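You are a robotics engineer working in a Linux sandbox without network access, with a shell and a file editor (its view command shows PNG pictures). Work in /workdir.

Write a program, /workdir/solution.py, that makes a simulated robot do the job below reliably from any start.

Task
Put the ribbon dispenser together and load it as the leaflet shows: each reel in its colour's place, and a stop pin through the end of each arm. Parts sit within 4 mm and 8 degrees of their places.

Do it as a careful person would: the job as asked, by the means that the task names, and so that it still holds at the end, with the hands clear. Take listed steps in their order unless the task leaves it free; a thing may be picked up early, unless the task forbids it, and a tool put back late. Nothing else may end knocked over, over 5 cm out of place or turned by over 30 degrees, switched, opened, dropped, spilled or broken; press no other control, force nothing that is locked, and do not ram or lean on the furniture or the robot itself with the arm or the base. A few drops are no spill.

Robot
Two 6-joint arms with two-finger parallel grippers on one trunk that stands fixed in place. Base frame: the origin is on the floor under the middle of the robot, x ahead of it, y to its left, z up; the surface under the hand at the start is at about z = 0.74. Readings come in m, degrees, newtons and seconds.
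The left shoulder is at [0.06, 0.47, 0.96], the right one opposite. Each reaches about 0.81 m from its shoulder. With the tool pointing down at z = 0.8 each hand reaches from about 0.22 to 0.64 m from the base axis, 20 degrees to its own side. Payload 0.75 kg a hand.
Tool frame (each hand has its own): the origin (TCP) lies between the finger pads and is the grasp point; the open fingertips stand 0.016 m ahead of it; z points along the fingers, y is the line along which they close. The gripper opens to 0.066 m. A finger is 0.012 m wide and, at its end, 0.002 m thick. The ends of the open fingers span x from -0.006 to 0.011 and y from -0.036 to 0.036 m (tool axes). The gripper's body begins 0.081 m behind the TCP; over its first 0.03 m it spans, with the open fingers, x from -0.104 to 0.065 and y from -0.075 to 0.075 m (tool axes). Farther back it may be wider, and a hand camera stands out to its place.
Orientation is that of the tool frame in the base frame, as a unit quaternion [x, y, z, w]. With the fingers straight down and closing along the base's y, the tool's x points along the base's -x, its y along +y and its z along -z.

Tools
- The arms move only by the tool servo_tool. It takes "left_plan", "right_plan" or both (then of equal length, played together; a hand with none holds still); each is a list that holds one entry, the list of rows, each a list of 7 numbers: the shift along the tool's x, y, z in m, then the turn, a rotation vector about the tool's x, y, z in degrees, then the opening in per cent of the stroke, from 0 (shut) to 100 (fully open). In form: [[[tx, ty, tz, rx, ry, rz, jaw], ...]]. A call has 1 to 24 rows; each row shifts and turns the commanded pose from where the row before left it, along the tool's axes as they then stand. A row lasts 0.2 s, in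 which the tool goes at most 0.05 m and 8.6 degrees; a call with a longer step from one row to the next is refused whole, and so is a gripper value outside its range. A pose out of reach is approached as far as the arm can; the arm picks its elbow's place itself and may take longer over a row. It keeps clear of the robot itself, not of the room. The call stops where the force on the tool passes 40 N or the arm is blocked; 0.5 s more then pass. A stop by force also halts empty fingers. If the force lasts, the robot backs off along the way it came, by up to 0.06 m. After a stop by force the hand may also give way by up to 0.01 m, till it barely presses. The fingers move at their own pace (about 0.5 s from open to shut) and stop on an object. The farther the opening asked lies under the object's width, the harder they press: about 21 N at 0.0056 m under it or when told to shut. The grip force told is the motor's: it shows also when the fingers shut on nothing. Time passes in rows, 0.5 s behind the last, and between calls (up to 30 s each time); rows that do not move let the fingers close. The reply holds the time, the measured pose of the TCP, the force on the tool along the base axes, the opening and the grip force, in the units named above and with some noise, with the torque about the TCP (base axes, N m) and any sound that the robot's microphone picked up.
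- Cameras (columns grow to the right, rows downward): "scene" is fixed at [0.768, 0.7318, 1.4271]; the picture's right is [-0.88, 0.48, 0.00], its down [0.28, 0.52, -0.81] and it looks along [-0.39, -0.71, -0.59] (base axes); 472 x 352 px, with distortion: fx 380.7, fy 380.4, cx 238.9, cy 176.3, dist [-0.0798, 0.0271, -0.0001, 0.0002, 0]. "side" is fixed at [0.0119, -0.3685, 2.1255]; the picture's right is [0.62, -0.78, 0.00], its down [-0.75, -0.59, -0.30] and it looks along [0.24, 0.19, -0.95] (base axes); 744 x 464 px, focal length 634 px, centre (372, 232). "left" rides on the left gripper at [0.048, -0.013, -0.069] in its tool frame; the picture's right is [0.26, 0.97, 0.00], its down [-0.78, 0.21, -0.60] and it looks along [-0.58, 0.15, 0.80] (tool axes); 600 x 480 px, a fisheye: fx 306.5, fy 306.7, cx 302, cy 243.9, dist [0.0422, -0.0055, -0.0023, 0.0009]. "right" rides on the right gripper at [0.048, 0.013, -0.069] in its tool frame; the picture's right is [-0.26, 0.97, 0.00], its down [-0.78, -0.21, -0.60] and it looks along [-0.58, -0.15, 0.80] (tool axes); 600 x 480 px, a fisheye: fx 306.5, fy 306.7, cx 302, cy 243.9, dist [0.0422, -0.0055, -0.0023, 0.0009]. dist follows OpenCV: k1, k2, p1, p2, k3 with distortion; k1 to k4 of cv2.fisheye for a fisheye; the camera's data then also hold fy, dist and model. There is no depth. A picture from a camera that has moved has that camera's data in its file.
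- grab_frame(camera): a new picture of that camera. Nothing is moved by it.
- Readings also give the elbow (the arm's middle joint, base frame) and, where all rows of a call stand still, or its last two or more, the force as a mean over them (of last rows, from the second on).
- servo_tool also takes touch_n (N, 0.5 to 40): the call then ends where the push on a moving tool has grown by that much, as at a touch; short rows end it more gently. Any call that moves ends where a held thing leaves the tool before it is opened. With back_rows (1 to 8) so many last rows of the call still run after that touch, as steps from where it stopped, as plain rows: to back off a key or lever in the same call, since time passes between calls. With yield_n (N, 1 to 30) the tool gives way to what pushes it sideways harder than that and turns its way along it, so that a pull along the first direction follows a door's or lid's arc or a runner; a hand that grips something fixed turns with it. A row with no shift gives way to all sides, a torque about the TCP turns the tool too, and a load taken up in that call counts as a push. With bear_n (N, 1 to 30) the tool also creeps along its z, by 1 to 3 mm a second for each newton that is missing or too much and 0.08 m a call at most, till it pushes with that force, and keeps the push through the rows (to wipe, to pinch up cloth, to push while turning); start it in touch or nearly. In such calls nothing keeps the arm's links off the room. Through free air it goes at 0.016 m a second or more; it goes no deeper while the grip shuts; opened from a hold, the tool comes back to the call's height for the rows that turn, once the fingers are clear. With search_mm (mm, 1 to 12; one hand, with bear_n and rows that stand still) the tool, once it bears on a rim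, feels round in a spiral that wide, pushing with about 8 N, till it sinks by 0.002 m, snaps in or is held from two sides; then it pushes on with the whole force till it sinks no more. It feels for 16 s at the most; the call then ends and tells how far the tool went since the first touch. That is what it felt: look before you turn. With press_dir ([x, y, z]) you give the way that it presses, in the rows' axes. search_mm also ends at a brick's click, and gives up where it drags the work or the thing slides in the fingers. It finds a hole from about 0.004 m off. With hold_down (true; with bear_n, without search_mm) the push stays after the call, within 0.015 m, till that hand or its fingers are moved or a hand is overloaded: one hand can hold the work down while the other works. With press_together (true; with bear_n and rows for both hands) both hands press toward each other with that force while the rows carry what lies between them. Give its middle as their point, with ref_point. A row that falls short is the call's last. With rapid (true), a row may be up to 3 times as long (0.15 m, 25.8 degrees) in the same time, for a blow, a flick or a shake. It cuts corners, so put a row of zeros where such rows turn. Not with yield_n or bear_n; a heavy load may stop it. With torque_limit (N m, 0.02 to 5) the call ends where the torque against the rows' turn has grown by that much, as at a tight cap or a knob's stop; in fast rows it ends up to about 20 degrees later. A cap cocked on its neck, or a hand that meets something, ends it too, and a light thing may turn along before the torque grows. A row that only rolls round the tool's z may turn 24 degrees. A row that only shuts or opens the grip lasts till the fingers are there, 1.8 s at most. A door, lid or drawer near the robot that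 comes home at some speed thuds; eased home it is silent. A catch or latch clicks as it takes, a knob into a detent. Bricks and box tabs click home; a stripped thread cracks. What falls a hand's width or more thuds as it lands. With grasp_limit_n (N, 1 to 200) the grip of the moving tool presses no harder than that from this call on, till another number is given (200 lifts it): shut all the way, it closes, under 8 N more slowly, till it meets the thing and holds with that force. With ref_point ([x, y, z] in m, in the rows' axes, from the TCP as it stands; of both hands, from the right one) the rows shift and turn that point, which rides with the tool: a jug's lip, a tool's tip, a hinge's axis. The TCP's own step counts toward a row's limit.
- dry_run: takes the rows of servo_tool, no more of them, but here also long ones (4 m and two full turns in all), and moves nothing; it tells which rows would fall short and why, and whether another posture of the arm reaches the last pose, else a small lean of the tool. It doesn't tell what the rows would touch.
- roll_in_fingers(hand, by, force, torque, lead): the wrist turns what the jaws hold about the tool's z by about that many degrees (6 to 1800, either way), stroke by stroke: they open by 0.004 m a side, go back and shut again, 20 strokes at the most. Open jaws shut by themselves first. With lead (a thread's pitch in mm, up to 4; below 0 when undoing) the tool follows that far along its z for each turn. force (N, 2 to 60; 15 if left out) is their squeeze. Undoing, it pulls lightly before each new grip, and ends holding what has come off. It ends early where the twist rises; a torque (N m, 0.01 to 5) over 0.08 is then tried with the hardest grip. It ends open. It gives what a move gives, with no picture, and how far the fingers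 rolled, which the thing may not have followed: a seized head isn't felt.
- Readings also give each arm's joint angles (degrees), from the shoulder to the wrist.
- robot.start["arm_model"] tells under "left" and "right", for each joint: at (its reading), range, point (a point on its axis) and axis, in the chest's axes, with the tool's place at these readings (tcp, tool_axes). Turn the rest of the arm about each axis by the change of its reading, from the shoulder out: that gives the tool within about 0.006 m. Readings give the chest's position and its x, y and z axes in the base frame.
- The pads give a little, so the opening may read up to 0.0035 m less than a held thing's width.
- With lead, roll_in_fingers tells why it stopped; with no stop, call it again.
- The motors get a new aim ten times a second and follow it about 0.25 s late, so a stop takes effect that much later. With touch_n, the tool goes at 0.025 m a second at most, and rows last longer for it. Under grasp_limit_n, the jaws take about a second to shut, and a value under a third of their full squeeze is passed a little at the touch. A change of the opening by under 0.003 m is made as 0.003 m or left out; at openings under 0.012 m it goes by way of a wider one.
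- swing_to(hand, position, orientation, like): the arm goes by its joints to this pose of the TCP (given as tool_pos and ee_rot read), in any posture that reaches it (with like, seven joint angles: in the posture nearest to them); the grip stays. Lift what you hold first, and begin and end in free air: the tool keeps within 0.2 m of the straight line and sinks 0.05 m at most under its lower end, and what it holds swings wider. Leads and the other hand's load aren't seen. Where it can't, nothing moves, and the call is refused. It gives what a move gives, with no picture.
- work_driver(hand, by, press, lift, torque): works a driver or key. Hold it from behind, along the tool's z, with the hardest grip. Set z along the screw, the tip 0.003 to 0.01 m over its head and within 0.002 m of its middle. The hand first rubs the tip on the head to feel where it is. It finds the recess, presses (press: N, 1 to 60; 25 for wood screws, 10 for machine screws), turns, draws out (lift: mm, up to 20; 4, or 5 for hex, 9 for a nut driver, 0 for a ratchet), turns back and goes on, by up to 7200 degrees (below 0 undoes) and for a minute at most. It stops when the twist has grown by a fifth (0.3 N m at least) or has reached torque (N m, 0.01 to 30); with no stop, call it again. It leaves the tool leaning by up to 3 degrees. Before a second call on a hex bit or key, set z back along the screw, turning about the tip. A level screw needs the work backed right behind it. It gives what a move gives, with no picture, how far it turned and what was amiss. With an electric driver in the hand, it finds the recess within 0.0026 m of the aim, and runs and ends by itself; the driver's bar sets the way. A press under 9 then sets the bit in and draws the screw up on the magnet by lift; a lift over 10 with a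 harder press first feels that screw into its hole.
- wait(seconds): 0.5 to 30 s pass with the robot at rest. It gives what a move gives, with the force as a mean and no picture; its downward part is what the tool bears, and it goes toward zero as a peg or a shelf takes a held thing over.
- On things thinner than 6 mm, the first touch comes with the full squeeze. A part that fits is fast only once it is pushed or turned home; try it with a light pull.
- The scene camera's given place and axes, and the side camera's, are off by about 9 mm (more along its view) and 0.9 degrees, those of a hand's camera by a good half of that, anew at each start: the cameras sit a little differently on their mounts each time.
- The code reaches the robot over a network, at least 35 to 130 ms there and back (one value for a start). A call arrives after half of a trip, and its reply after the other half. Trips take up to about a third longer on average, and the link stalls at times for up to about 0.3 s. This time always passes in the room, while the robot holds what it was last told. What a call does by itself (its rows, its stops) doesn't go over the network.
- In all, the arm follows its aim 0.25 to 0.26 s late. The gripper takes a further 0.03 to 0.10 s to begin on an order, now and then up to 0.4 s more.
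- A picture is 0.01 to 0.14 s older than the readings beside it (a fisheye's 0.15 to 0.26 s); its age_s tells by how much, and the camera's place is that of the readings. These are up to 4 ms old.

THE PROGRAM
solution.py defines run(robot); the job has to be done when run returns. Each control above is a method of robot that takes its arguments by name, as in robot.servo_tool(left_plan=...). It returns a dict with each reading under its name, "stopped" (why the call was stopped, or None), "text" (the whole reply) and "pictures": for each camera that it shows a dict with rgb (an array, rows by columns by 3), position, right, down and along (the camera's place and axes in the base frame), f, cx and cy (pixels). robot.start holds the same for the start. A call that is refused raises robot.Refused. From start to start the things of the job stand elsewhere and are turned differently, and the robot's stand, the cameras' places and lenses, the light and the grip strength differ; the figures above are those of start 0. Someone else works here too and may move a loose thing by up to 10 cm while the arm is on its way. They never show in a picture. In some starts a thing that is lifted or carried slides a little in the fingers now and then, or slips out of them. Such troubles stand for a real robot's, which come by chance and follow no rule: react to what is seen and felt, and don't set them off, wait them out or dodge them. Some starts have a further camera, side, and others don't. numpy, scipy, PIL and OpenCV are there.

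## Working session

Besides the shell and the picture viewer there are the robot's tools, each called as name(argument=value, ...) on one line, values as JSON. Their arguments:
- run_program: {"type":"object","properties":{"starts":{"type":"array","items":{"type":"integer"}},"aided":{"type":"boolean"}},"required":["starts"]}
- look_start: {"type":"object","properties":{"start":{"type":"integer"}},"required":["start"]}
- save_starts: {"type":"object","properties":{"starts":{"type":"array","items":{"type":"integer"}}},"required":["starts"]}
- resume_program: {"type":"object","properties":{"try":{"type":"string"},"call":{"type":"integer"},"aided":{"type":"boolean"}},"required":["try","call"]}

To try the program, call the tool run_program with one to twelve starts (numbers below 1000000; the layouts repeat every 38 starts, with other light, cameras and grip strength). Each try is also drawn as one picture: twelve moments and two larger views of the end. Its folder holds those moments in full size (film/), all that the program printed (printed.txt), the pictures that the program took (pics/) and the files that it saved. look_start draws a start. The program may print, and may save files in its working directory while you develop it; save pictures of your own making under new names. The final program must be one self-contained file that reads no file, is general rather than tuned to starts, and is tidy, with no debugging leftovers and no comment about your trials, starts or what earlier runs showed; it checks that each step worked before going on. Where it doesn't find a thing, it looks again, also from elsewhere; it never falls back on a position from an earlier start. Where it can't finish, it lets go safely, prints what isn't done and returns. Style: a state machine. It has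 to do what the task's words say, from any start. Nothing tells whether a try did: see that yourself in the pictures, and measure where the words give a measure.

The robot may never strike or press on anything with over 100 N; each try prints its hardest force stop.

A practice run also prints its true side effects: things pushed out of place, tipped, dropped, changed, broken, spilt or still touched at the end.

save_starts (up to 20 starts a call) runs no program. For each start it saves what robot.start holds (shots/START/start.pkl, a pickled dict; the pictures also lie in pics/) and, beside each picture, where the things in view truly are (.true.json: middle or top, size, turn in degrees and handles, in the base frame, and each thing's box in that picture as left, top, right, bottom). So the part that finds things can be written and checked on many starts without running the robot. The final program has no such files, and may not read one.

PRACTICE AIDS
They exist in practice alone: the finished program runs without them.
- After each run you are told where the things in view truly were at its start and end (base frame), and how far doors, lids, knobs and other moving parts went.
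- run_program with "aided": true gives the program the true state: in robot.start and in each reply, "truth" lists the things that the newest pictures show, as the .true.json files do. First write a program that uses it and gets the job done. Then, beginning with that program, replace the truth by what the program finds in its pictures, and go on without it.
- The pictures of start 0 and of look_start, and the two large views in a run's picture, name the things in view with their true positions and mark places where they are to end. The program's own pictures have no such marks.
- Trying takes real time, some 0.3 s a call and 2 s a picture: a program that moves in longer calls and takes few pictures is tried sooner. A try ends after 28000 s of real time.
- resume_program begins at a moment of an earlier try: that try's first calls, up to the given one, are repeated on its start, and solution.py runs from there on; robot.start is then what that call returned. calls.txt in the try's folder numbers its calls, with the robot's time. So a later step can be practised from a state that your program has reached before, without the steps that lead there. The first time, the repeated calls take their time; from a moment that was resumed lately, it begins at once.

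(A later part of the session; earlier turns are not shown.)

```bash
cd /workdir && cat src/g_job.py
```

```text
# ---------------------------------------------------------------- the job

# The leaflet's steps after the upright: the part, its rod, the side as seen from the front, and how many
# reels lie between it and the plate.
STEPS = [('cream', 'upper', -1, 0), ('teal', 'upper', 1, 0), ('pink', 'upper', -1, 1), ('brown', 'upper', 1, 1),
         ('first pin', 'upper', -1, 2), ('second pin', 'upper', 1, 2),
         ('yellow', 'lower', -1, 0), ('green', 'lower', 1, 0), ('orange', 'lower', -1, 1), ('blue', 'lower', 1, 1),
         ('red', 'lower', -1, 2), ('purple', 'lower', 1, 2), ('third pin', 'lower', -1, 3), ('fourth pin', 'lower', 1, 3)]
HAND_FOR = {-1: 'left', 1: 'right'}
DOWN = frame(0 * Z, -Z, Y)
# Where the left hand looks from (x, y, z, tilt, yaw); the right hand's poses mirror these.
LOOKOUTS = [(0.30, 0.30, 1.03, -10, 0), (0.45, 0.32, 1.02, -15, 15), (0.50, 0.22, 1.02, -5, -50),
            (0.38, 0.08, 1.02, -10, -10)]
PARK = (0.25, 0.42, 1.05, 0, -20)


def lookout(hand, x, y, z, tilt, yaw):
    return standing(x, SIDE[hand] * y, z, SIDE[hand] * rad(yaw)) @ turn(-Y * rad(tilt)) @ DOWN


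def leaning(position, lean, toward, roll=0.0):
    """A tool pose that points down, leaning toward a heading; without roll, its camera is underneath."""
    return standing(*position, toward) @ turn(-Y * lean) @ DOWN @ turn(Z * roll)


def reel_hold(tilt=rad(30)):
    """The tool's pose on a reel: across it, tilted; at 30 degrees its camera looks down the bore."""
    return leaning([0, 0, 0.001], tilt, 0, np.pi) @ shift([-0.004, 0, -0.010])


def pin_hold(lean, height):
    """The tool's pose on a pin: its fingertips end at a height on the head, and its camera sees the shaft."""
    return leaning([0, 0, height], lean, 0) @ shift([-0.005, 0, -0.016])


REEL_HOLD = reel_hold()
UPRIGHT_GRIP, TENON_CORNER = np.array([0, 0.004, 0.070]), np.array([-PLATE_HALF, -0.03, -TENON_DEPTH])
TENON_TILT = 9, 11


def tenon_pose(mm, sideways=0, forward=0):
    """The upright's pose on the foot with its tenon's corner some mm from that of the slot's mouth, tilted by degrees."""
    return shift(TENON_CORNER * [1, 1, 0] + np.array(mm) * MM) @ turn(rad([forward, -sideways, 0])) @ shift(-TENON_CORNER)


def backed(T, distance):
    return T @ shift(-distance * Z)


def raised(T, distance):
    return shift(distance * Z) @ T


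def slide(start, end):
    """The poses of a flat thing that is first shifted and then turned."""
    middle = standing(*end[:3, 3], yaw_of(start))
    return line(start, middle, 0.012) + line(middle, end, 0.012, rad(5))


def probe(attempt, pitch):
    """Where to try next after some misses: twice in the middle, then along a spiral round it."""
    return pitch * np.sqrt(max(attempt - 1, 0)) * heading(2.4 * attempt)


def choose(options, merit, complaint):
    """The option of the highest merit; options that can't be done have a merit of minus infinity."""
    merits = [merit(*option) for option in options]
    if max(merits, default=-np.inf) == -np.inf:
        raise Trouble(complaint)
    return options[int(np.argmax(merits))]


class Job:
    """The state machine. Each state is a method that gives the name of the next, or raises Trouble."""

    def __init__(self, robot):
        self.world = World()
        self.rig, self.scene = Rig(robot, self.world), Scene(self.world)
        self.arms, self.state, self.site, self.step = self.rig.arms, 'survey', None, 0
        self.placed, self.visits, self.failures = set(), Counter(), Counter()

    def advance(self):
        """Runs the present state. A state that is entered too often for one step ends the job."""
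        state, ending = self.state, self.state in ('give_up', 'finish')
        self.visits[self.step, state] += 1
        if self.visits[self.step, state] > (3 if ending else 40 if state in ('decide', 'recover') else 10):
            self.state = {'give_up': 'finish', 'finish': None}.get(state, 'give_up')
            return
        try:
            self.state = getattr(self, state)()
        except Trouble as trouble:
            log('TROUBLE', state, self.step, trouble)
            self.failures[self.step, state] += 1
            self.state = state if ending else 'put_down' if self.failures[self.step, state] % 4 == 0 else 'recover'

    # ------------------------------------------------------------ what comes next

    def undone(self):
        """The parts that are not in their places yet."""
        return [name for name in ['upright'] + [step[0] for step in STEPS] if name not in self.placed]

    def missing(self):
        """The parts that are still needed and whose place is not known."""
        names = ['left board', 'right board'] * (self.site is None) + ['foot', 'upright'] + self.undone()
        return [name for name in names if not self.scene.known(name)]

    def holder(self, part):
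        return next((hand for hand in SIDE if part.parent is self.world.tool[hand]), None)

    def decide(self):
        if self.missing():
            return 'search'
        if self.site is None:
            self.lay_out()
        upright = self.part('upright')
        if upright.parent is not self.part('foot'):
            return 'seat_upright' if self.holder(upright) else 'place_foot'
        self.placed.add('upright')
        if not self.undone():
            return 'inspect'
        self.step = [step[0] for step in STEPS].index(self.undone()[0])
        name, _, side, _ = STEPS[self.step]
        part = self.part(name)
        if part.parent is None:
            return 'take_pin' if part.shape is PIN else 'take_reel'
        if part.parent is upright:
            return 'press_pin' if part.shape is PIN else 'push_reel'
        return 'fit_pin' if part.shape is PIN else 'thread_reel' if self.holder(part) == HAND_FOR[side] else 'hand_over'

    def recover(self):
        for arm in self.arms.values():
            arm.leave()
        return 'decide'

    def put_down(self):
        """Stands what a hand holds on a free spot of its board, to take it anew. A pin can't stand and is kept."""
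        for hand, arm in self.arms.items():
            arm.leave()
            if self.world.load(hand) is not None and self.world.load(hand).shape is not PIN:
                self.set_down(hand)
        return 'decide'

    def set_down(self, hand):
        arm, part, room = self.arms[hand], self.world.load(hand), Room(self.world, hand)
        board, height = self.where(hand + ' board'), -part.shape.corners[:, 2].min()

        def merit(place):
            T = place @ inverse(part.pose)
            ease = self.ease(hand, raised(T, 0.04), T)
            return ease if ease == -np.inf else ease + 100 * min(room.gap(arm.reach(raised(T, 0.015))), 0.014)

        spots = itertools.product(np.linspace(-0.1, 0.1, 5), (-0.07, 0, 0.07), rad(np.arange(0, 360, 30)))
        place, = choose([(board @ standing(x, y, height, spin),) for x, y, spin in spots], merit, 'no free spot')
        T = place @ inverse(part.pose)
        arm.travel(raised(T, 0.04))
        self.glance(hand, part.name)
        arm.mark_exit(Z)
        arm.glide(place @ inverse(part.pose), step=0.004, free=False)
        self.let_go(hand, place)

    def let_go(self, hand, place):
        """Opens a hand whose load stands at a place, and lifts it clear."""
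        arm, part = self.arms[hand], self.world.load(hand)
        self.world.put(part, None, place, standing_doubt(part.shape, 4, 3))
        arm.grip(STROKE)
        arm.mark_exit(Z, 0.05)
        arm.leave()

    def give_up(self):
        for hand, arm in self.arms.items():
            arm.leave()
            if self.world.load(hand) is not None:
                self.set_down(hand)
        return 'finish'

    def finish(self):
        for hand in SIDE:
            self.park(hand)

    # ------------------------------------------------------------ looking

    def part(self, name):
        if not self.scene.known(name):
            raise Trouble(f'the {name} has not been found')
        return self.scene.named[name]

    def where(self, name):
        return self.world.pose(self.part(name))

    def glance(self, hand, *names):
        """Takes a picture and follows what it shows. Gives those of the named parts that it does not show."""
        view = self.rig.view(hand)
        self.scene.outcome = {}
        parts = [self.part(name) for name in names]
        unseen = [part for part in parts if not self.scene.refit(view, part)]
        self.scene.follow(view)
        return unseen

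    def look(self, hand, *names):
        """Checks that the named parts are where they should be. One that isn't, and isn't held, has to be sought."""
        for part in self.glance(hand, *names):
            sought = part.parent if part.shape is UPRIGHT and part.parent in self.world.parts else part
            sought.lost = self.holder(part) is None
            raise Trouble(f'the {part.name} does not show where it should be')

    def stir(self, pressed=False):
        """Takes in that the foot may have been shoved, and that the upright may rock in it, more so while pressed."""
        foot, upright = self.part('foot'), self.part('upright')
        self.world.loosen(foot, sliding(2, 1))
        if upright.parent is foot:
            self.world.put(upright, foot, np.eye(4), spread(0.15, np.array([0.2, 1.2 if pressed else 0.4, 0.15])))

    def park(self, hand):
        arm, T = self.arms[hand], lookout(hand, *PARK)
        if norm((arm.pose - T)[:3, 3]) > 0.03:
            arm.travel(T)

    def vantage(self, hand, points, side, distance):
        """A tool pose in which a hand's camera sees some points well, from about the given side, or None."""
        mount, room, target = self.world.camera[hand].pose, Room(self.world, hand, STROKE), np.mean(points, axis=0)
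        sight = inverse(frame(mount[:3, 3], [-0.2, 0.1 * SIDE[hand], 1], Y))
        options = []
        for swing, rise, roll, further in itertools.product(rad(np.arange(-60, 61, 15)), rad([-15, 0, 12, 25, 40]),
                                                            rad([0, 45, -45, 180]), (0, 0.04, 0.09)):
            camera = leaning(target, angle_between(side, Z) - rise, bearing(-side) + swing, roll)
            options.append((-abs(swing) / 2 - abs(rise) - (rise < 0) - abs(roll) / 20 - 6 * further,
                            backed(camera, distance + further) @ sight))
        for _, T in sorted(options, key=lambda option: -option[0] - self.ease(hand, option[1])):
            joints = self.world.joints_for(hand, T, rad(5))
            if joints is not None and room.gap(joints) > 0.025:
                screens = self.world.screens(hand, camera=T @ mount)
                if not screens.hide(apply(inverse(T @ mount), points)).any():
                    return T

    def watch(self, hand, points, side, distance=0.15):
        T = self.vantage(hand, points, side, distance)
        if T is None:
            raise Trouble(f'the {hand} camera has no place to look from')
        self.arms[hand].opening = STROKE
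        self.arms[hand].travel(T)

    def ease(self, hand, *poses):
        """How far the arm stays from its limits in some poses, up to a comfortable margin."""
        joints = [self.world.joints_for(hand, T, rad(5)) for T in poses]
        if any(q is None for q in joints) or np.abs(np.diff(joints, axis=0)).max(initial=0) > rad(200):
            return -np.inf
        return min(rad(25), *map(leeway, joints))

    def survey(self):
        self.park('right')
        views = []
        for hand in SIDE:
            for place, opening in zip(LOOKOUTS, (STROKE, STROKE, STROKE, 0.03)):
                self.arms[hand].opening = opening
                self.arms[hand].travel(lookout(hand, *place))
                views.append(self.rig.view(hand))
                self.world.observe_fingers(views[-1])
                self.scene.scan(views[-1])
            self.park(hand)
        self.scene.review(views)
        self.rig.take(self.rig.reply)
        return 'decide'

    def search(self):
        """Looks for a missing part from above: where it was last seen or its like are, then farther and farther off."""
        name, world = self.missing()[0], self.world
        part = self.scene.named.get(name)
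        likes = [part] if part else [self.part(pin) for pin in PINS if name in PINS and self.scene.known(pin)]
        start = np.mean([world.pose(like)[:2, 3] for like in likes] or [[0.5, -0.3 if name in PINS else 0.3]], axis=0)
        grid = np.mgrid[0.25:0.7:0.11, -0.48:0.5:0.16].reshape(2, -1).T + world.random.uniform(-0.03, 0.03, 2)
        views = {hand: deque(maxlen=4) for hand in SIDE}
        for place in [start] + sorted(grid, key=lambda place: norm(place - start)):
            hand = min(SIDE, key=lambda hand: (world.load(hand) is not None, -SIDE[hand] * place[1]))
            if world.load(OTHER[hand]) is None:
                self.park(OTHER[hand])
            height = max(0.79, world.pose(part)[2, 3] + 0.03 if part and part.parent else 0)
            side = unit(Z + 0.3 * unit((SHOULDER[hand] - [*place, 0]) * [1, 1, 0]))
            T = self.vantage(hand, [[*place, height]], side, 0.26 if name in ('upright', 'foot') else 0.2)
            if T is None:
                continue
            self.arms[hand].opening = STROKE
            self.arms[hand].travel(T)
            views[hand].append(self.rig.view(hand))
            if part is not None and self.scene.refit(views[hand][-1], part):
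                part.lost = False
            self.scene.scan(views[hand][-1])
            self.scene.review(views[hand])
            if self.scene.known(name):
                return 'decide'
        self.visits[self.step, 'search'] += 4
        raise Trouble(f'the {name} is nowhere to be seen')

    def inspect(self):
        """Sees that all pins are still home; they keep the reels in their places."""
        for side, hand in HAND_FOR.items():
            self.park(OTHER[hand])
            for k, (name, _, end, _) in enumerate(STEPS):
                if name in PINS and end == side:
                    self.step = k
                    self.placed.remove(name)
                    self.watch_socket(hand, 0.16)
                    self.look(hand, 'upright', name)
                    if not self.pin_home():
                        return 'decide'
                    self.placed.add(name)
        return 'finish'

    # ------------------------------------------------------------ the foot

    def lay_out(self):
        """Fences the leaflet off, and picks a site for the foot between the boards, where both hands reach."""
        left, right = (self.where(hand + ' board') for hand in SIDE)
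        self.world.fences = [solid(box([apply(right, [0.19, 0, 0])[0], -0.6, TABLE], [0.95, 0.05, 1.07]))]
        x = (apply(left, [-0.15, -0.12, 0])[0] + apply(right, [-0.15, 0.12, 0])[0]) / 2 + 0.075
        low, high = (apply(T, [x - T[0, 3], s * 0.12, 0])[1] + s * 0.143 for T, s in ((right, 1), (left, -1)))
        self.site = standing(x, np.clip(0.25 * (0.35 - x), low, high), FOOT_TOP, -np.pi / 2)
< truncated lines 319-425 >
...outh, in mm, and its forward tilt in degrees."""
            if upright in self.glance('right', 'foot', 'upright'):
                raise Trouble('the tenon does not show')
            T = inverse(self.seat()) @ self.world.pose(upright)
            log('==', ((apply(T, TENON_CORNER) - TENON_CORNER * [1, 1, 0]) / MM).round(1), tp(T)[3:].round(1), tp(self.seat())[[0, 1, 5]])
            return *(apply(T, TENON_CORNER) - TENON_CORNER * [1, 1, 0]) / MM, deg(np.arcsin(T[2, 1]))

        arm.travel(at([0, 0, 45]))
        self.look('left', 'upright')
        if self.hangs_loosely():
            return 'put_down'
        arm.glide(at([0, 0, 18]))
        self.watch('right', apply(self.seat(), box([0.0095, -0.03, 0.001], [0.0096, 0.03, 0.015])), unit([-0.7, -0.7, 0.5]))
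        arm.mark_exit(Z)
        arm.glide(at([4, 7, 9], *TENON_TILT))
        self.look('right', 'foot', 'upright')
        arm.glide(at([4, 7, 3], *TENON_TILT), step=0.003)
        arm.settle(at([4, 7, 3], *TENON_TILT), mm=[1.2, 2, 1.2], degrees=[1, 1, 0.7], point=upright.pose @ shift(TENON_CORNER))
        bear(at([4, 7, -2.2], *TENON_TILT), [0, 0, -1])
        bear(at([0, 7, -2.8], *TENON_TILT), [-1.5, 0, -1])
        if measure()[2] > -1.2:
            raise Trouble('the tenon missed its slot')
        bear(at([0, 7, -4], 0, TENON_TILT[1]), [-1, 0, -1])
        for _ in range(3):
            bear(at([0, 0, -4.5], 0, TENON_TILT[1]), [0, -1, 0])
            if measure()[1] < 2:
                break
        for _ in range(3):
            bear(at([0, -2, -2.8], 0, -0.5), [0, -1, 0])
            if measure()[3] < 2:
                break
        else:
            raise Trouble('the tenon does not come straight')
        for depth, force in ((9, 2), (20, 5), (20, 10), (20, 20)):
            bear(at([0, 0, -depth]), [0, 0, -force])
            _, _, height, tilt = measure()
            if height < -19.2 or tilt > 3 or height > -4:
                break
        if height > -18.5:
            raise Trouble('the tenon does not go home')
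        bear(at([0, 0, -20]), [0, 0, -5])
        self.world.reframe(foot, inverse(foot.pose) @ self.seat())
        self.world.put(upright, foot, np.eye(4), spread(0.15, 0.2))
        arm.grip(0.04)
        arm.mark_exit(-arm.pose[:3, 2], 0.06)
        arm.leave()
        self.stir()
        self.look('right', 'upright')
        return 'decide'

    # ------------------------------------------------------------ picking up

    def take(self, name, hands, holds, opening):
        """Picks a reel or a pin up, with the first of the hands and in the first of the holds that will do."""
        part = self.part(name)
        rooms = {hand: Room(self.world, hand, opening, ignore=[part], alone=True) for hand in hands}

        def merit(hand, k, spin):
            poses = [self.where(name) @ shift(height * Z) @ turn(Z * spin) @ holds[k] for height in (0.05, 0.012, 0)]
            ease = self.ease(hand, *poses)
            if ease == -np.inf:
                return ease
            path = [self.arms[hand].reach(T) for T in poses]
            gaps = [rooms[hand].gap(joints) for joints in path]
            cost = 2 * hands.index(hand) + 0.5 * k + 0.05 * abs(path[-1][5])
            return ease + np.interp(min(gaps[:2]), [0, 0.009, 0.015], [-5, 0, 0.25]) - cost if min(gaps) > 0.002 else -np.inf

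        def grasp(height):
            return self.where(name) @ shift(height * Z) @ turn(Z * spin) @ holds[k]

        options = list(itertools.product(hands, range(len(holds)), rad(np.arange(0, 360, 10))))
        hand, k, spin = choose(options, merit, f'the {name} is out of reach')
        arm = self.arms[hand]
        self.park(OTHER[hand])
        arm.opening = opening
        arm.travel(grasp(0.05))
        arm.mark_exit(self.where(name)[:3, 2], -0.01)
        self.look(hand, name)
        arm.glide(grasp(0.022))
        arm.settle(grasp(0.022), mm=2.5, degrees=3)
        arm.glide(grasp(0), step=0.005)
        arm.settle(grasp(0), mm=[1.2, 2, 1.2] if part.shape is REEL else 1.0, degrees=3, tries=5)
        self.close_on(hand, part, holds[k])
        arm.leave()
        self.look(hand, name)
        log('in hand', name, k, tp(holds[k] @ part.pose), arm.width)

    def close_on(self, hand, part, hold):
        arm = self.arms[hand]
        opening = arm.opening
        arm.grip(0)
        if not -0.005 < arm.width - part.shape.girth < 0.002:
            arm.grip(opening)
            part.lost = part.parent is None
            raise Trouble(f'the fingers missed the {part.name}')
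        self.world.put(part, arm.tool, inverse(hold), spread(2, np.array([2, 2, 0.1 if part.shape.round else 1])))

    # ------------------------------------------------------------ the reels

    def on_rod(self, out):
        """A frame on the present step's rod, in the upright's frame: some way out, z outward, y level."""
        _, rod, side, _ = STEPS[self.step]
        return frame([side * out, *RODS[rod][:2]], side * X, side * Y)

    def reel_home(self):
        """How far out on its rod the middle of the present step's reel belongs."""
        return PLATE_HALF + (STEPS[self.step][3] + 0.5) * REEL_WIDTH

    def take_reel(self):
        name, _, side, _ = STEPS[self.step]
        first = -side if self.failures[self.step, 'take_reel'] % 3 == 2 else side
        self.take(name, [HAND_FOR[first], HAND_FOR[-first]], [REEL_HOLD, reel_hold(rad(42))], STROKE)
        return 'decide'

    def hand_over(self):
        """Passes a reel to the hand on the side of its rod, which takes it from behind, a quarter turn further round."""
        name, _, side, _ = STEPS[self.step]
        reel, hand = self.part(name), HAND_FOR[side]
        taker, giver = self.arms[hand], self.arms[OTHER[hand]]
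        options = []
        for x, spin, quarter in itertools.product((0.04, 0.08, 0.12), rad(np.arange(-90, 91, 15)), (1, -1)):
            place = frame([self.site[0, 3] + x, 0, 0.97], -SIDE[hand] * Y, SIDE[hand] * X) @ turn(Z * spin)
            options.append((place, turn(np.pi * Y) @ turn(Z * quarter * np.pi / 2) @ REEL_HOLD))

        def merit(place, hold):
            given, taken = place @ inverse(reel.pose), place @ hold
            return (min(self.ease(giver.hand, given), self.ease(hand, place @ shift(-0.05 * Z) @ hold, taken))
                    - 0.2 * (given[2, 2] + taken[2, 2]))

        place, hold = choose(options, merit, 'the hands can not meet')
        self.park(hand)
        giver.travel(place @ inverse(reel.pose))
        taker.opening = STROKE
        taker.travel(self.where(name) @ shift(-0.05 * Z) @ hold)
        taker.mark_exit(-place[:3, 2])
        self.look(hand, name)
        taker.glide(self.where(name) @ shift(-0.022 * Z) @ hold)
        taker.settle(self.where(name) @ shift(-0.022 * Z) @ hold, mm=2, degrees=3)
        taker.glide(self.where(name) @ hold, step=0.005)
        taker.settle(self.where(name) @ hold, mm=1.5, degrees=3, tries=3)
        self.close_on(hand, reel, REEL_HOLD)
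        taker.way_out = None
        giver.mark_exit(place[:3, 2], 0.05)
        giver.grip(STROKE)
        self.park(giver.hand)
        self.look(hand, name)
        log('in hand', tp(REEL_HOLD @ reel.pose))
        return 'thread_reel'

    def thread_reel(self):
        """Brings the reel down in front of its rod, which it hides from there, and slides it on as far as the hand can."""
        name, rod, side, _ = STEPS[self.step]
        reel, upright, hand = self.part(name), self.part('upright'), HAND_FOR[side]
        arm, start = self.arms[hand], RODS[rod][3] + REEL_WIDTH / 2

        def at(out, aside=0 * Z):
            return self.where('upright') @ self.on_rod(out) @ shift(aside) @ inverse(reel.pose)

        def out():
            self.look(hand, name, 'upright')
            return side * self.world.pose(reel, upright)[0, 3]

        self.park(OTHER[hand])
        arm.travel(raised(at(start + 0.025), 0.07))
        out()
        arm.glide(at(start + 0.018))
        outward = side * self.where('upright')[:3, 0]
        arm.mark_exit(outward)
        for short in arm.line_up(lambda n: at(start + 0.003, probe(n, 0.0004)), -outward, reel.pose[:3, 3], 0.6, out):
            arm.run(0, short + 0.011)
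            self.stir(pressed=True)
            reached = out()
            log('tried', tp(inverse(self.on_rod(start)) @ self.world.pose(reel, upright)))
            if reached < start - 0.004:
                break
            self.stir()
        else:
            raise Trouble(f'the {name} does not go onto its rod')
        arm.glide(at(max(self.reel_home() - 0.001, RODS[rod][3] - 0.06)), step=0.005, free=False)
        self.stir(pressed=True)
        self.world.put(reel, upright, self.on_rod(out()), spread(np.array([0.4, 0.4, 1.5]), np.array([1, 1, 0.1])))
        arm.grip(STROKE)
        arm.mark_exit(unit(2 * outward + Z), 0.045)
        arm.leave()
        self.stir()
        self.look(hand, 'upright', name)
        return 'push_reel'

    def push_reel(self):
        """Pushes a reel that is not home along its rod, with the fingertips on either side of the rod."""
        name, _, side, _ = STEPS[self.step]
        reel, upright, hand = self.part(name), self.part('upright'), HAND_FOR[side]
        arm, home, out = self.arms[hand], self.reel_home(), side * reel.pose[0, 3]

        def at(out):
            return (self.where('upright') @ self.on_rod(out + REEL_WIDTH / 2) @ leaning(0 * Z, rad(50), 0, np.pi)
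                    @ shift([0.001, 0, -0.016]))

        log('home?', round(home * 1000, 1), round(out * 1000, 1))
        if out < home + 0.002:
            self.placed.add(name)
            return 'decide'
        self.park(OTHER[hand])
        arm.opening = STROKE
        arm.travel(at(out + 0.025))
        arm.mark_exit(side * self.where('upright')[:3, 0], home - out + 0.005)
        arm.grip(0.026)
        arm.glide(at(home - 0.002), step=0.004, free=False)
        self.stir()
        self.world.put(reel, upright, self.on_rod(home), spread(np.array([0.4, 0.4, 2.5]), np.array([1, 1, 0.1])))
        arm.leave()
        self.look(hand, 'upright', name)
        return 'push_reel'

    # ------------------------------------------------------------ the pins

    def socket(self):
        """The mouth of the present step's hole in the upright's frame; z points up and x to the robot's left."""
        _, rod, side, _ = STEPS[self.step]
        y, z, hole, _ = RODS[rod]
        return standing(side * hole, y, z + ROD_RADIUS, np.pi)

    def pin_tip(self):
        """Where the tip of the present step's pin is, from the mouth of its hole."""
        pin = self.world.pose(self.part(STEPS[self.step][0]), self.part('upright'))
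        return apply(inverse(self.socket()) @ pin, -PIN_SHAFT * Z)

    def pin_home(self):
        return self.pin_tip()[2] < 0.003 - PIN_SHAFT

    def watch_socket(self, hand, distance):
        self.watch(hand, apply(self.where('upright') @ self.socket(), [[0.008 * SIDE[hand], 0, z] for z in (0.002, 0.03)]),
                   unit([-0.3, SIDE[hand], 0.6]), distance)

    def hold_for_pin(self):
        """Only the right hand reaches the pins. For a left end it leans over the reels and holds the pin high up."""
        home, side = self.where('upright') @ self.socket(), STEPS[self.step][2]

        def merit(lean, hold):
            return self.ease('right', raised(home @ hold, 0.04), home @ hold) - 0.6 * lean

        leans, height = (rad([25, 30]), 0.007) if side > 0 else (rad([28, 32, 36, 40, 44]), 0.010)
        return choose([(lean, pin_hold(lean, height)) for lean in leans], merit, 'the hole is out of reach')[1]

    def take_pin(self):
        self.take(STEPS[self.step][0], ['right'], [self.hold_for_pin()], 0.03)
        return 'fit_pin'

    def fit_pin(self):
        """Lowers the pin onto its hole, correcting the aim after each miss, and lets it go when it is in."""
        name, _, side, _ = STEPS[self.step]
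        arm, pin, upright, socket = self.arms['right'], self.part(name), self.part('upright'), self.socket()

        def at(aside, height):
            return self.where('upright') @ socket @ shift(aside + (height + PIN_SHAFT) * Z) @ inverse(pin.pose)

        def tip():
            if side < 0:
                self.glance('right', name)
            self.look(HAND_FOR[side], 'upright', name)
            return self.pin_tip()

        self.park('left')
        arm.travel(at(0 * Z, 0.025))
        if side < 0:
            self.watch_socket('left', 0.12)
        tip()
        arm.mark_exit(Z)
        for short in arm.line_up(lambda n: at(probe(n, 0.0003), 0.0025), -Z, apply(pin.pose, -PIN_SHAFT * Z), 0.35, tip):
            arm.run(0, short + 0.006)
            self.stir(pressed=True)
            reached = tip()
            log('tried', (reached * 1000).round(2))
            if reached[2] < -0.0015 and norm(reached[:2]) < 0.002:
                break
            self.stir()
        else:
            raise Trouble(f'the {name} does not go into its hole')
        deepest = -0.012 if side > 0 else -0.0065
        for _ in range(4):
            arm.glide(at(0 * Z, max(reached[2] - 0.005, deepest)), step=0.002, free=False)
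            self.stir(pressed=True)
            reached = tip()
            log('sunk', (reached * 1000).round(2), tp(inverse(socket) @ self.world.pose(pin, upright))[3:5], tp(upright.pose)[4])
            if reached[2] < 0.65 * deepest:
                break
        if reached[2] > -0.003 or norm(reached[:2]) > 0.002:
            raise Trouble(f'the {name} has stuck')
        self.world.put(pin, upright, socket, spread(np.array([0.3, 0.3, 3]), np.array([1, 1, 0.1])))
        arm.grip(0.024)
        arm.mark_exit(unit(0.75 * Z - arm.pose[:3, 2]), 0.033)
        arm.leave()
        self.stir()
        tip()
        return 'press_pin'

    def press_pin(self):
        """Presses with the shut fingers on the head of a pin that has not dropped home."""
        name, _, side, _ = STEPS[self.step]
        if self.pin_home():
            self.placed.add(name)
            return 'decide'
        arm, pin, hold = self.arms['right'], self.part(name), self.hold_for_pin()
        tips = np.array([0.007, 0, 0.016])
        home = self.where('upright') @ self.socket() @ shift(PIN_HEAD * Z - apply(hold, tips)) @ hold
        self.park('left')
        arm.opening = 0.0
        arm.travel(raised(home, 0.025))
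        arm.mark_exit(Z)
        arm.bear(home, -3 * Z, tips)
        self.stir()
        self.world.put(pin, self.part('upright'), self.socket(), spread(np.array([0.3, 0.3, 3]), np.array([1, 1, 0.1])))
        self.park(OTHER[HAND_FOR[side]])
        self.watch_socket(HAND_FOR[side], 0.16)
        self.look(HAND_FOR[side], 'upright', name)
        return 'press_pin'


def run(robot):
    job = Job(robot)
    while job.state is not None:
        job.advance()
    print('Not in place: ' + ', '.join(job.undone()) + '.' if job.undone() else 'The dispenser is built and loaded.')
```

```bash
cd /workdir && sed -n 316,428p src/g_job.py; cat src/z_dev.py
```

```text
        x = (apply(left, [-0.15, -0.12, 0])[0] + apply(right, [-0.15, 0.12, 0])[0]) / 2 + 0.075
        low, high = (apply(T, [x - T[0, 3], s * 0.12, 0])[1] + s * 0.143 for T, s in ((right, 1), (left, -1)))
        self.site = standing(x, np.clip(0.25 * (0.35 - x), low, high), FOOT_TOP, -np.pi / 2)

    def place_foot(self):
        """Slides and turns the foot on the table, with the fingertips in its slot, till the slot points at the robot."""
        foot, start = self.part('foot'), self.where('foot')
        goal = FOOT.nearest(self.site, start)
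        far = norm((goal - start)[:2, 3]) > 0.015
        if not far and abs(wrap(yaw_of(goal) - yaw_of(start))) < rad(8):
            return 'take_upright'
        options = []
        for hand in SIDE:
            for lean, roll in itertools.product(rad([-10, 0, 10]), (0, np.pi)):
                hold = leaning([0, 0, -0.011], lean, 0, roll) @ shift([-0.0035, 0, -0.016])
                options.append((1 - abs(lean), hand, 0.040, hold, goal))
            away = bearing(start[:3, 3] - SHOULDER[hand]) - yaw_of(start)
            for lean, roll in itertools.product(rad([15, 22, 30, 38]), rad([0, 90, -90]) if far else ()):
                hold = leaning([0, 0, -0.008], lean, away, roll) @ shift([-0.004, 0, -0.016])
                options.append((-lean / 2, hand, 0.0, hold, standing(*goal[:3, 3], yaw_of(start))))

        def merit(bonus, hand, _, hold, end):
            return bonus + self.ease(hand, *(raised(T @ hold, 0.03) for T in [start] + slide(start, end)))

        _, hand, opening, hold, end = choose(options, merit, 'the foot is out of reach')
        arm = self.arms[hand]
        self.park(OTHER[hand])
        arm.opening = 0.04
        arm.travel(raised(start @ hold, 0.04))
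        arm.mark_exit(Z)
        self.look(hand, 'foot')
        arm.opening, start = opening, self.where('foot')
        arm.glide(raised(start @ hold, 0.018))
        arm.settle(raised(start @ hold, 0.018), mm=[1.5, 1.5, 3], degrees=3)
        arm.glide(start @ hold, step=0.004, free=False)
        self.stir()
        if arm.miss(start @ hold, np.eye(4))[2] > 0.006:
            raise Trouble('the fingers missed the slot')
        beyond = end @ turn(Z * np.clip(wrap(yaw_of(end) - yaw_of(start)), -rad(4), rad(4)))
        arm.follow([arm.reach(T @ hold) for T in slide(start, beyond)], free=False)
        reached = arm.pose @ inverse(hold)
        self.world.put(foot, None, standing(*reached[:2, 3], FOOT_TOP, yaw_of(reached)),
                       standing_doubt(FOOT, 5, 3 if opening else 8))
        arm.leave()
        arm.opening = STROKE
        arm.travel(raised(arm.pose, 0.05))
        self.look(hand, 'foot')
        return 'place_foot'

    # ------------------------------------------------------------ the upright

    def seat(self):
        """Where the upright belongs: in the foot's slot, with its front toward the robot."""
        return FOOT.nearest(self.where('foot'), self.site)

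    def take_upright(self):
        """Grips the plate from above. A hand that has to lean across it tips the plate its way as it closes."""
        arm, upright, point = self.arms['left'], self.part('upright'), UPRIGHT_GRIP
        start, seat, options = self.where('upright'), self.seat(), []
        for lean, across, roll in itertools.product(rad(np.arange(-20, 36, 5)), rad(np.arange(-30, 31, 5)), (0, np.pi)):
            options.append((-0.1 * abs(lean - rad(15)) - 2 * abs(across) - 0.02 * roll,
                            shift(point) @ turn(Y * across) @ shift(-point),
                            leaning(point, lean, np.pi / 2, roll) @ shift(-0.004 * X)))

        def merit(bonus, tip, hold):
            grasp = start @ tip @ hold
            return bonus + min(self.ease('left', backed(grasp, 0.07), grasp, raised(grasp, 0.03)),
                               self.ease('left', raised(seat @ hold, 0.06), seat @ hold,
                                         seat @ tenon_pose([0, 0, 0], *TENON_TILT) @ hold))

        _, tip, hold = choose(options, merit, 'the upright is out of reach')
        self.park('right')
        arm.opening = STROKE
        arm.travel(backed(start @ tip @ hold, 0.07))
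        arm.mark_exit(-arm.pose[:3, 2])
        self.look('left', 'upright')
        arm.glide(self.where('upright') @ tip @ hold)
        self.look('left', 'upright')
        arm.settle(self.where('upright') @ tip @ hold, mm=[3, 1, 3], degrees=2)
        stood = self.where('upright')
        self.close_on('left', upright, hold)
        arm.mark_exit(Z, 0.03)
        arm.leave()
        self.look('left', 'upright')
        log('in hand', tp(hold @ upright.pose), arm.width)
        if self.hangs_loosely():
            arm.glide(raised(arm.pose, min((stood - self.where('upright'))[2, 3], 0)), step=0.004, free=False)
            self.let_go('left', stood)
            raise Trouble('the upright has slid in the fingers')
        return 'seat_upright'

    def hangs_loosely(self):
        """Whether the upright has slid so far that the fingers hold it only by its top."""
        return inverse(self.part('upright').pose)[2, 3] > UPRIGHT_GRIP[2] + 0.016

    def seat_upright(self):
        """Dips a corner of the tenon into the slot, slides it against two walls, straightens it and pushes it home.

        The plate pivots in the fingers at the least push on that corner, so the hand bears down only at the end."""
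        arm, foot, upright = self.arms['left'], self.part('foot'), self.part('upright')

        def at(*place):
            return self.seat() @ tenon_pose(*place) @ inverse(upright.pose)

        def bear(T, force):
            arm.bear(T, self.seat()[:3, :3] @ force, apply(upright.pose, TENON_CORNER))
            self.stir()

        def measure():
            """Where the tenon's corner is from that of the slot's mouth, in mm, and its forward tilt in degrees."""
            if upright in self.glance('right', 'foot', 'upright'):
                raise Trouble('the tenon does not show')
            T = inverse(self.seat()) @ self.world.pose(upright)
import pickle,os,time,sys,glob,traceback
np.set_printoptions(suppress=True,linewidth=200,precision=2)
def sd(C): s=np.sqrt(np.abs(np.diag(C))); return np.r_[s[:3]*1000,deg(s[3:])].round(2)
def tw(t): return np.r_[t[:3]*1000,deg(t[3:])].round(2)
def tp(T): return tw(twist_of(T))
LOG=open('log.txt','w')
def log(*a): print(*a,file=LOG,flush=True)
class Counted:
    def __init__(s,r): s.r=r; s.n=0; s.start=r.start; s.Refused=r.Refused
    def __getattr__(s,k):
        f=getattr(s.r,k)
        def g(**a):
            out=f(**a); s.n+=1
            if k not in('wait','grab_frame'):
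                h='left' if 'left_plan' in a or a.get('hand')=='left' else 'right'
                opt={x:y for x,y in a.items() if not x.endswith('plan') and k!='swing_to' and x!='press_dir'}
                log(f"   [{s.n}] {out['time']} {k[:5]} {h[0]} n={len(a.get(h+'_plan',[[]])[0])} {opt or ''} p={out[h+'_tool_pos']} F={out[h+'_contact_force']} w={out[h+'_gripper_width']}",
                    {x:y for x,y in out.items() if y is not None and x not in s.start and x not in('pictures','text') and 'mean force' not in x and 'allow' not in x} or '',out['stopped'] or '')
                s.text=out['text']
            return out
        return g
DUMP=False; FITS=[]; VIEW=[None,0]
_fit=World.fit
def _fit2(self,view,part,*a,**k):
    f=_fit(self,view,part,*a,**k); f.view=view; f.name=part.name; f.screens=self.screens(view.hand,part) if DUMP else None; FITS.append(f); return f
World.fit=_fit2
def flush():
    v=VIEW[0]
    if v is not None:
        im=cv2.resize(v.rgb[...,::-1],None,fx=2,fy=2,interpolation=cv2.INTER_CUBIC); txt=[]
        for f in FITS:
            if f.view is not v or not hasattr(f,'outline'): continue
            txt.append(f'{f.name}:{f.support:.2f}/{f.evidence:.0f}/{f.surprise:.0f}')
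            for p,m,c in zip(f.outline.pixels(f.pose)[0],f.met,f.outline.clear):
                cv2.circle(im,tuple(((p+0.5)*2-0.5).round().astype(int)),1,(0,255,0) if m and c else (0,0,255) if c else (255,128,0),-1)
        cv2.imwrite(f'o{VIEW[1]:04d}.jpg',im[::-1,::-1],[cv2.IMWRITE_JPEG_QUALITY,85]); log(f'  view {VIEW[1]} {v.hand[0]}',*[t for t in txt if not t.startswith('None')])
        if DUMP: pickle.dump((v.rgb,v.centre,v.focal,v.lens,v.hand,v.width,[(f.name,f.pose,f.support,f.screens.solids,f.screens.balls) for f in FITS if f.view is v and hasattr(f,'outline') and f.name]),open(f'f{VIEW[1]:04d}.pkl','wb'))
    FITS.clear(); VIEW[0]=None
_view=Rig.view
def _view2(self,hand,*a,**k):
    flush(); v=_view(self,hand,*a,**k); VIEW[:]=[v,self.robot.n]; return v
Rig.view=_view2
_call=Rig.call
def _call2(self,*a,**k): flush(); return _call(self,*a,**k)
Rig.call=_call2
class Pk(pickle.Pickler):
    def persistent_id(s,o):
        if isinstance(o,Counted): return 'robot'
        if isinstance(o,Shape):
            for k,v in globals().items():
                if v is o: return k
        if isinstance(o,type) and globals().get(o.__name__) is o: return o.__name__
def save(job):
    job.rig.take(job.rig.robot.wait(seconds=0.5)); r=job.rig.reply
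    job.rig.reply={k:v for k,v in r.items() if k!='pictures'}
    n=job.rig.robot.n
    with open(f"ck_{r['time']}_{r['left_tool_pos'][0]}_{r['right_tool_pos'][0]}_{n}.pkl",'wb') as f: Pk(f).dump(job)
    log(f"STATE {job.state} {getattr(job,'step','')} at call {n}, t={r['time']}, cpu={time.process_time():.0f}")
def load(robot):
    robot=Counted(robot); r=robot.start
    if r['time']<0.3: return Job(robot)
    key=np.array([r['time'],r['left_tool_pos'][0],r['right_tool_pos'][0]]); log('resume at',key.tolist())
    f=min(sorted(glob.glob("/workdir/runs/*/ck_*.pkl")),key=lambda f:np.abs(np.array(f.split('ck_')[1].split('_')[:3],float)-key)@[1,3000,3000]); log(f)
    u=pickle.Unpickler(open(f,'rb')); u.persistent_load=lambda k: robot if k=='robot' else globals()[k]
    robot.n=int(f[:-4].split('_')[-1]); job=u.load()
    return job
def report(job):
    W=job.world
    log('PARTS',*[f"{p.name} {tp(W.pose(p))[:3].round(0)};" for p in W.parts]); log('offsets',[deg(W.chain[h].offsets) for h in SIDE])
def drive(job,until=(),troubles=12):
    try:
        while job.state and job.state not in until and sum(job.failures.values())<troubles:
            if job.state not in('decide','recover'): save(job)
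            job.advance()
        save(job); print('undone:',job.undone())
    except Exception:
        flush(); log(traceback.format_exc()); print(traceback.format_exc().splitlines()[-1])
    flush(); report(job)
_trim=Arm.trim
def _trim2(self,T,point,*a,**k):
    m=self.miss(T,point); r=_trim(self,T,point,*a,**k); log('    trim',tw(m),'->',tw(self.miss(T,point))); return r
Arm.trim=_trim2
```

```bash
cd /workdir && cat src/f_motion.py
```

```text
# ---------------------------------------------------------------- keeping clear

class Trouble(Exception):
    """A step can't be done or didn't work."""


class Refusal(Trouble):
    """The robot refused a call and did not move."""


class Room:
    """What one arm, with what it holds, has to keep clear of as things stand now."""

    def __init__(self, world, hand, width=None, ignore=(), alone=False):
        self.world, self.hand = world, hand
        held = [part for part in world.parts if part.parent is world.tool[hand]]
        self.balls = np.vstack([hand_balls(world.chain[hand].width if width is None else width)]
                               + [carry(part.pose, part.shape.balls) for part in held])
        solids = [np.array([[0, 0, 1, -TABLE]]), TRUNK] + world.fences
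        for part in world.parts:
            if part not in held and part not in ignore:
                T = world.pose(part)
                solids += [np.c_[planes[:, :3] @ T[:3, :3].T, planes[:, 3] - planes[:, :3] @ T[:3, :3].T @ T[:3, 3]]
                           for planes in part.shape.solids]
        self.planes = np.vstack(solids).astype(np.float32)
        self.starts = np.cumsum([0] + [len(planes) for planes in solids[:-1]])
        far = world.chain[OTHER[hand]]
        self.far = self.body(far.hand, far.joints, hand_balls(far.width)) + [0, 0, 10 * alone, 0]

    def body(self, hand, joints, balls):
        return np.vstack([carry(self.world.tool_at(hand, joints), balls), arm_balls(hand, joints)])

    def gap(self, joints, apart=0.025):
        """The least distance from things at these joint angles; from the other arm, what is over apart."""
        balls = self.body(self.hand, joints, self.balls)
        heights = np.c_[balls[:, :3], np.ones(len(balls))].astype(np.float32) @ self.planes.T
        things = (np.maximum.reduceat(heights, self.starts, axis=1).min(1) - balls[:, 3]).min()
        arm = (cdist(balls[:, :3], self.far[:, :3]) - balls[:, 3:] - self.far[:, 3]).min()
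        return min(things, arm - apart)

    def free(self, a, b, margin):
        """Whether the straight way of the joints is clear; near its ends it may be as tight as they are."""
        length = np.abs(b - a) @ LEVERS
        ends = self.gap(a) - 0.002, self.gap(b) - 0.002
        for s in np.linspace(0, 1, int(length / 0.02) + 2)[1:-1]:
            wanted = min(margin, ends[0] + 0.1 * s * length, ends[1] + 0.1 * (1 - s) * length)
            if self.gap(a + s * (b - a)) < wanted:
                return False
        return True

    def route(self, start, goal):
        """Joint angles to pass on the way to a goal, the goal included, with as wide a margin as can be had."""
        world, hand, random = self.world, self.hand, self.world.random
        ends = [world.tool_at(hand, q) for q in (start, goal)]
        for margin, attempts in ((0.025, 40), (0.011, 80), (0.004, 200)):
            if self.free(start, goal, margin):
                return [goal]
            for attempt in range(attempts):
                rise = min(0.03 + 0.02 * attempt, random.uniform(0.02, 0.25))
                scatter = min(0.003 * attempt, 0.08)
                vias = [shift(rise * (Z - random.uniform(0, 0.8) * T[:3, 2]) + scatter * random.standard_normal(3)) @ T
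                        @ turn(3 * scatter * random.standard_normal(3)) for T in ends]
                vias = [q for q in (world.joints_for(hand, T) for T in vias) if q is not None and self.gap(q) > margin]
                for way in [[q] for q in vias] + [vias] * (len(vias) == 2):
                    if all(self.free(a, b, margin) for a, b in zip([start] + way, way + [goal])):
                        return way + [goal]
        raise Trouble(f'there is no clear way for the {hand} arm')


# ---------------------------------------------------------------- driving the arms

LEVERS = np.array([0.6, 0.6, 0.45, 0.2, 0.22, 0.1])
STIFFNESS = np.array([43, 265, 227, 78, 37, 10.4])
RUN_UP = 0.012
SCATTER = rad([0.06, 0.08, 0.1, 0.1, 0.09, 0.12])


def wrist_radius(q):
    return UPPER_ARM[0] * np.cos(q[1]) + UPPER_ARM[2] * np.sin(q[1]) + FOREARM * np.sin(q[1] + q[2])


def sag(q):
    """How far the command of each joint lies from where the arm's weight lets it rest."""
    return rad([0.0, -2.52 * wrist_radius(q), -0.18 - 0.9 * wrist_radius(q), 0.0, 0.0, 0.0])


def play(hand, q):
    """How far the command of each joint has to lead it before its friction lets it move."""
    return rad([0.28 - 0.045 * SIDE[hand], 1.6 * wrist_radius(q), 0.48, 0.13, 0.12, 0.3])


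class Arm:
    """One arm. Its joints stick: each trails its command by its play, to either side of a slowly changing lag."""

    def __init__(self, rig, hand):
        self.rig, self.world, self.hand = rig, rig.world, hand
        self.tool, self.chain = self.world.tool[hand], self.world.chain[hand]
        self.opening, self.lag, self.way_out, self.course = STROKE, np.zeros(6), None, None
        self.relax()

    @property
    def pose(self):
        return self.world.pose(self.tool)

    @property
    def width(self):
        return self.chain.width

    def at_rest(self):
        """The command at which the joints stay where they are without straining."""
        return self.chain.joints + sag(self.chain.joints) + self.lag

    def reach(self, T):
        joints = self.world.joints_for(self.hand, T, 0.0)
        if joints is None:
            raise Trouble(f'out of reach for the {self.hand} arm')
        return joints

    def relax(self):
        """Takes in that the robot has given up its command and rests where it is."""
        self.command, self.command_known, self.strain = self.at_rest(), False, np.zeros(6)
        self.aim = forward(self.hand, self.command)

    def row(self, T):
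        """The row that takes the commanded pose to T, in the round numbers that the robot works with."""
        step = twist_of(inverse(self.aim) @ T)
        way, spin = step[:3].round(4), deg(step[3:]).round(1)
        self.aim = self.aim @ nudge(np.r_[way, rad(spin)])
        return [*way.tolist(), *spin.tolist(), round(100 * self.opening / STROKE, 1)]

    def steps(self, start, goal):
        """Joint angles from start (left out) to goal, each within a row's reach of the one before."""
        for n in itertools.count(int(np.abs(goal - start).sum() / rad(12)) + 1):
            path = np.linspace(start, goal, n + 1)
            poses = [forward(self.hand, q) for q in path]
            moves = np.array([twist_of(inverse(A) @ B) for A, B in zip(poses, poses[1:])])
            if norm(moves[:, :3], axis=1).max() < 0.035 and norm(moves[:, 3:], axis=1).max() < rad(7):
                return list(path[1:])

    def send(self, commands, **options):
        """Commands joint angles, as rows of tool steps. Gives whether all rows ran."""
        path = [self.command]
        for goal in commands:
            path += self.steps(path[-1], goal)
        for first in range(1, len(path), 24):
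            aim, rows = self.aim, [self.row(forward(self.hand, q)) for q in path[first:first + 24]]
            try:
                reply = self.rig.call('servo_tool', **{self.hand + '_plan': [rows]}, **options)
            except Refusal:
                self.aim = aim
                raise
            self.command, stopped = path[first + len(rows) - 1], reply['stopped'] or 'short' in reply['text']
            if stopped:
                self.relax()
            self.rig.check_loads()
            if stopped:
                return False
        return True

    def follow(self, path, free=True, **options):
        """Leads the joints through some angles, making up for their play. In free air the lag is learnt."""
        start = last = self.chain.joints.copy()
        lead, way, commands = self.command - self.strain - start, np.zeros(6), []
        self.strain = np.zeros(6)
        for joints in path:
            moving = np.abs(joints - last) > rad(0.02)
            way = np.where(moving, np.sign(joints - last), way)
            lead = np.where(moving, sag(joints) + self.lag + way * play(self.hand, joints), lead)
            commands.append(joints + lead)
            last = np.where(moving, joints, last)
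        done = self.send(commands, **options)
        if done and free and self.command_known:
            self.lag += 0.4 * (way != 0) * (self.command - self.at_rest() - way * play(self.hand, last))
        return done

    def glide(self, T, step=0.01, **options):
        """Moves the tool along a straight line."""
        return self.follow([self.reach(P) for P in line(self.pose, T, step)], **options)

    def bear(self, goal, force, point, **options):
        """Leads the tool to a pose in touch with something, on which a point of it then exerts a force."""
        poses = line(self.pose, goal, 0.002, rad(1))
        poses += poses[-1:] * (5 - len(poses))
        last, way, commands = self.chain.joints, np.zeros(6), []
        for k, T in enumerate(poses):
            joints, push = self.reach(T), force @ T[:3, :3]
            strain = np.r_[push, np.cross(point, push)] @ jacobian(self.hand, joints) / STIFFNESS
            way = np.clip(way + (joints - last) / rad(0.1), -1, 1)
            share = min(1.0, (k + 1) / (0.6 * len(poses)))
            lead = sag(joints) + self.lag + way * play(self.hand, joints)
            commands.append(joints + lead + share * strain + (1 - share) * self.strain)
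            last = joints
        self.strain = strain
        return self.send(commands, **options)

    def anchor(self):
        """Makes the command known again by giving it as a pose in the base frame."""
        T, s, q = forward(self.hand, self.command), SIDE[self.hand], deg(self.command).tolist()
        position, quaternion = T[:3, 3].round(4), Rotation.from_matrix(T[:3, :3]).as_quat().round(3)
        try:
            reply = self.rig.call('swing_to', hand=self.hand, position=position.tolist(), orientation=quaternion.tolist(),
                                  like=[-s * q[0], q[1], 0.0, q[2], -s * q[3], q[4], -s * q[5]])
        except Refusal:
            return
        self.aim = shift(position) @ turn(Rotation.from_quat(quaternion).as_rotvec())
        self.command_known = not reply['stopped']

    def mark_exit(self, way, further=0.0):
        """Notes the way out of the close quarters that lie ahead; it ends abreast of the tool, or further out."""
        self.way_out = way, self.pose[:3, 3] @ way + further

    def leave(self):
        """Takes the way out of close quarters, if the hand is in any."""
        if self.way_out is not None:
            (way, end), self.way_out = self.way_out, None
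            poses = line(self.pose, shift(way * max(end - self.pose[:3, 3] @ way, 0)) @ self.pose, 0.006)
            path = [self.world.joints_for(self.hand, T, -rad(4)) for T in poses]
            self.follow([joints for joints in path if joints is not None], free=False)

    def travel(self, T):
        """Takes the tool through free air to a pose, round whatever stands in the way."""
        self.leave()
        goal = self.reach(T)
        for _ in range(3):
            room = Room(self.world, self.hand)
            if room.gap(goal) < -0.002:
                raise Trouble(f'there is no room for the {self.hand} hand')
            if not self.command_known and room.gap(self.chain.joints) > 0.015:
                self.anchor()
            way = room.route(self.chain.joints, goal)
            before = ([self.chain.joints] + way)[-2]
            rest = np.abs(goal - before) @ LEVERS
            ease = [goal + (before - goal) * left / rest for left in (0.03, 0.015, 0.005) if left < rest]
            if self.follow(way[:-1] + ease + [goal]):
                if not self.command_known and room.gap(self.chain.joints) > 0.015:
                    self.anchor()
                return
        raise Trouble(f'the {self.hand} arm was stopped on its way')

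    def miss(self, T, point):
        """The twist that takes a frame fixed in the tool to where it is when the tool is at T."""
        return twist_of(inverse(self.pose @ point) @ T @ point)

    def trim(self, T, point, tolerance, free=True):
        """One small step toward T, by those joints whose own scatter does the least harm to the point."""
        J = adjoint(inverse(point)) @ jacobian(self.hand, self.chain.joints) / tolerance[:, None]
        wanted, best = self.miss(T, point) / tolerance, (np.inf, None)
        for used in itertools.product((False, True), repeat=6):
            part = J * used
            step = np.linalg.solve(part.T @ part + np.eye(6) / rad(8) ** 2, part.T @ wanted)
            cost = norm(part @ step - wanted) ** 2 + norm(part * SCATTER) ** 2
            best = min(best, (cost, step), key=lambda pair: pair[0])
        return self.follow([self.chain.joints + best[1] * k for k in (0.6, 1.0)], free)

    def settle(self, T, mm=1.0, degrees=1.5, point=np.eye(4), tries=6):
        """Trims until a frame fixed in the tool is within the tolerances, given along and about its own axes."""
        tolerance = np.sqrt(np.diag(spread(np.array(mm), np.array(degrees))))
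        for _ in range(tries):
            if np.abs(self.miss(T, point) / tolerance).max() < 1:
                return True
            self.trim(T, point, tolerance)
            if norm(self.miss(T, point)[:3]) > 0.006:
                raise Trouble(f'the {self.hand} hand is blocked')
        return np.abs(self.miss(T, point) / tolerance).max() < 1

    def run(self, start, end):
        """Drives along the course between two distances from its goal, with all play taken up in its direction."""
        goal, way = self.course
        sense = np.sign(self.reach(goal) - self.reach(shift(-RUN_UP * way) @ goal))
        commands = []
        for share in np.sin(np.linspace(0, np.pi / 2, int(4 + (end - start) / 0.005))):
            distance = start + share * (end - start)
            joints, behind = self.reach(shift(distance * way) @ goal), rad(0.5) * min(distance / RUN_UP, 0)
            commands.append(joints + sag(joints) + self.lag + sense * (play(self.hand, joints) + behind))
        if start < 0:
            commands = 2 * [commands[0] - 2 * sense * play(self.hand, commands[0])] + commands
        self.strain = np.zeros(6)
        self.send(commands)

    def line_up(self, target, way, point, mm, look):
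        """Again and again brings a point of the tool to a target, which each look corrects, to within a distance
        across a way, and yields how far short of it the point is. The target depends on the number of yields so far.

        The arm takes the same run-up each time, so that its error repeats and can be aimed off."""
        aim, hits, misses = -0.002 * way, 0, 0
        for landing in range(40):
            T = target(hits)
            self.course = shift(aim) @ T, way
            self.run(-RUN_UP, 0)
            aim = aim + max(1 / (landing + 1), 0.3) * np.clip(apply(T - self.pose, point), -0.005, 0.005)
            look()
            miss = apply(target(hits) - self.pose, point)
            log('    lined', (miss * 1000).round(2), (aim * 1000).round(2))
            if norm(np.cross(miss, way)) < mm * MM * (1 + 0.2 * misses) and abs(miss @ way) < 0.003:
                hits, misses = hits + 1, -1
                yield miss @ way
            misses += 1
            if misses > 12 or hits > 9:
                return

    def grip(self, opening, force=200):
        self.opening = float(np.clip(opening, 0, STROKE))
        self.send([self.command], grasp_limit_n=force)


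class Rig:
    """The robot's controls, with every reply passed on to the estimate."""

    def __init__(self, robot, world):
        self.robot, self.world = robot, world
        self.take(robot.start)
        self.arms = {hand: Arm(self, hand) for hand in SIDE}

    def take(self, reply):
        self.reply = reply
        for hand in SIDE:
            self.world.track(hand, read_joints(reply, hand), reply[hand + '_gripper_width'])

    def call(self, tool, **arguments):
        try:
            self.take(getattr(self.robot, tool)(**arguments))
        except self.robot.Refused as refusal:
            raise Refusal(f'the robot refused a call: {refusal}')
        return self.reply

    def check_loads(self):
        for hand, arm in self.arms.items():
            part = self.world.load(hand)
            if part is not None and arm.width < 0.4 * part.shape.girth:
                self.world.lose(part)
                raise Trouble(f'the {part.name} has slipped out of the {hand} hand')

    def view(self, hand):
        """A picture from a hand's camera, taken when the arms are at rest."""
        self.call('wait', seconds=0.5)
        self.check_loads()
        picture = self.robot.grab_frame(camera=hand)['pictures'][hand]
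        chain = self.world.chain[hand]
        view = View(picture, hand, chain.joints, chain.width)
        self.world.begin(view)
        return view
```

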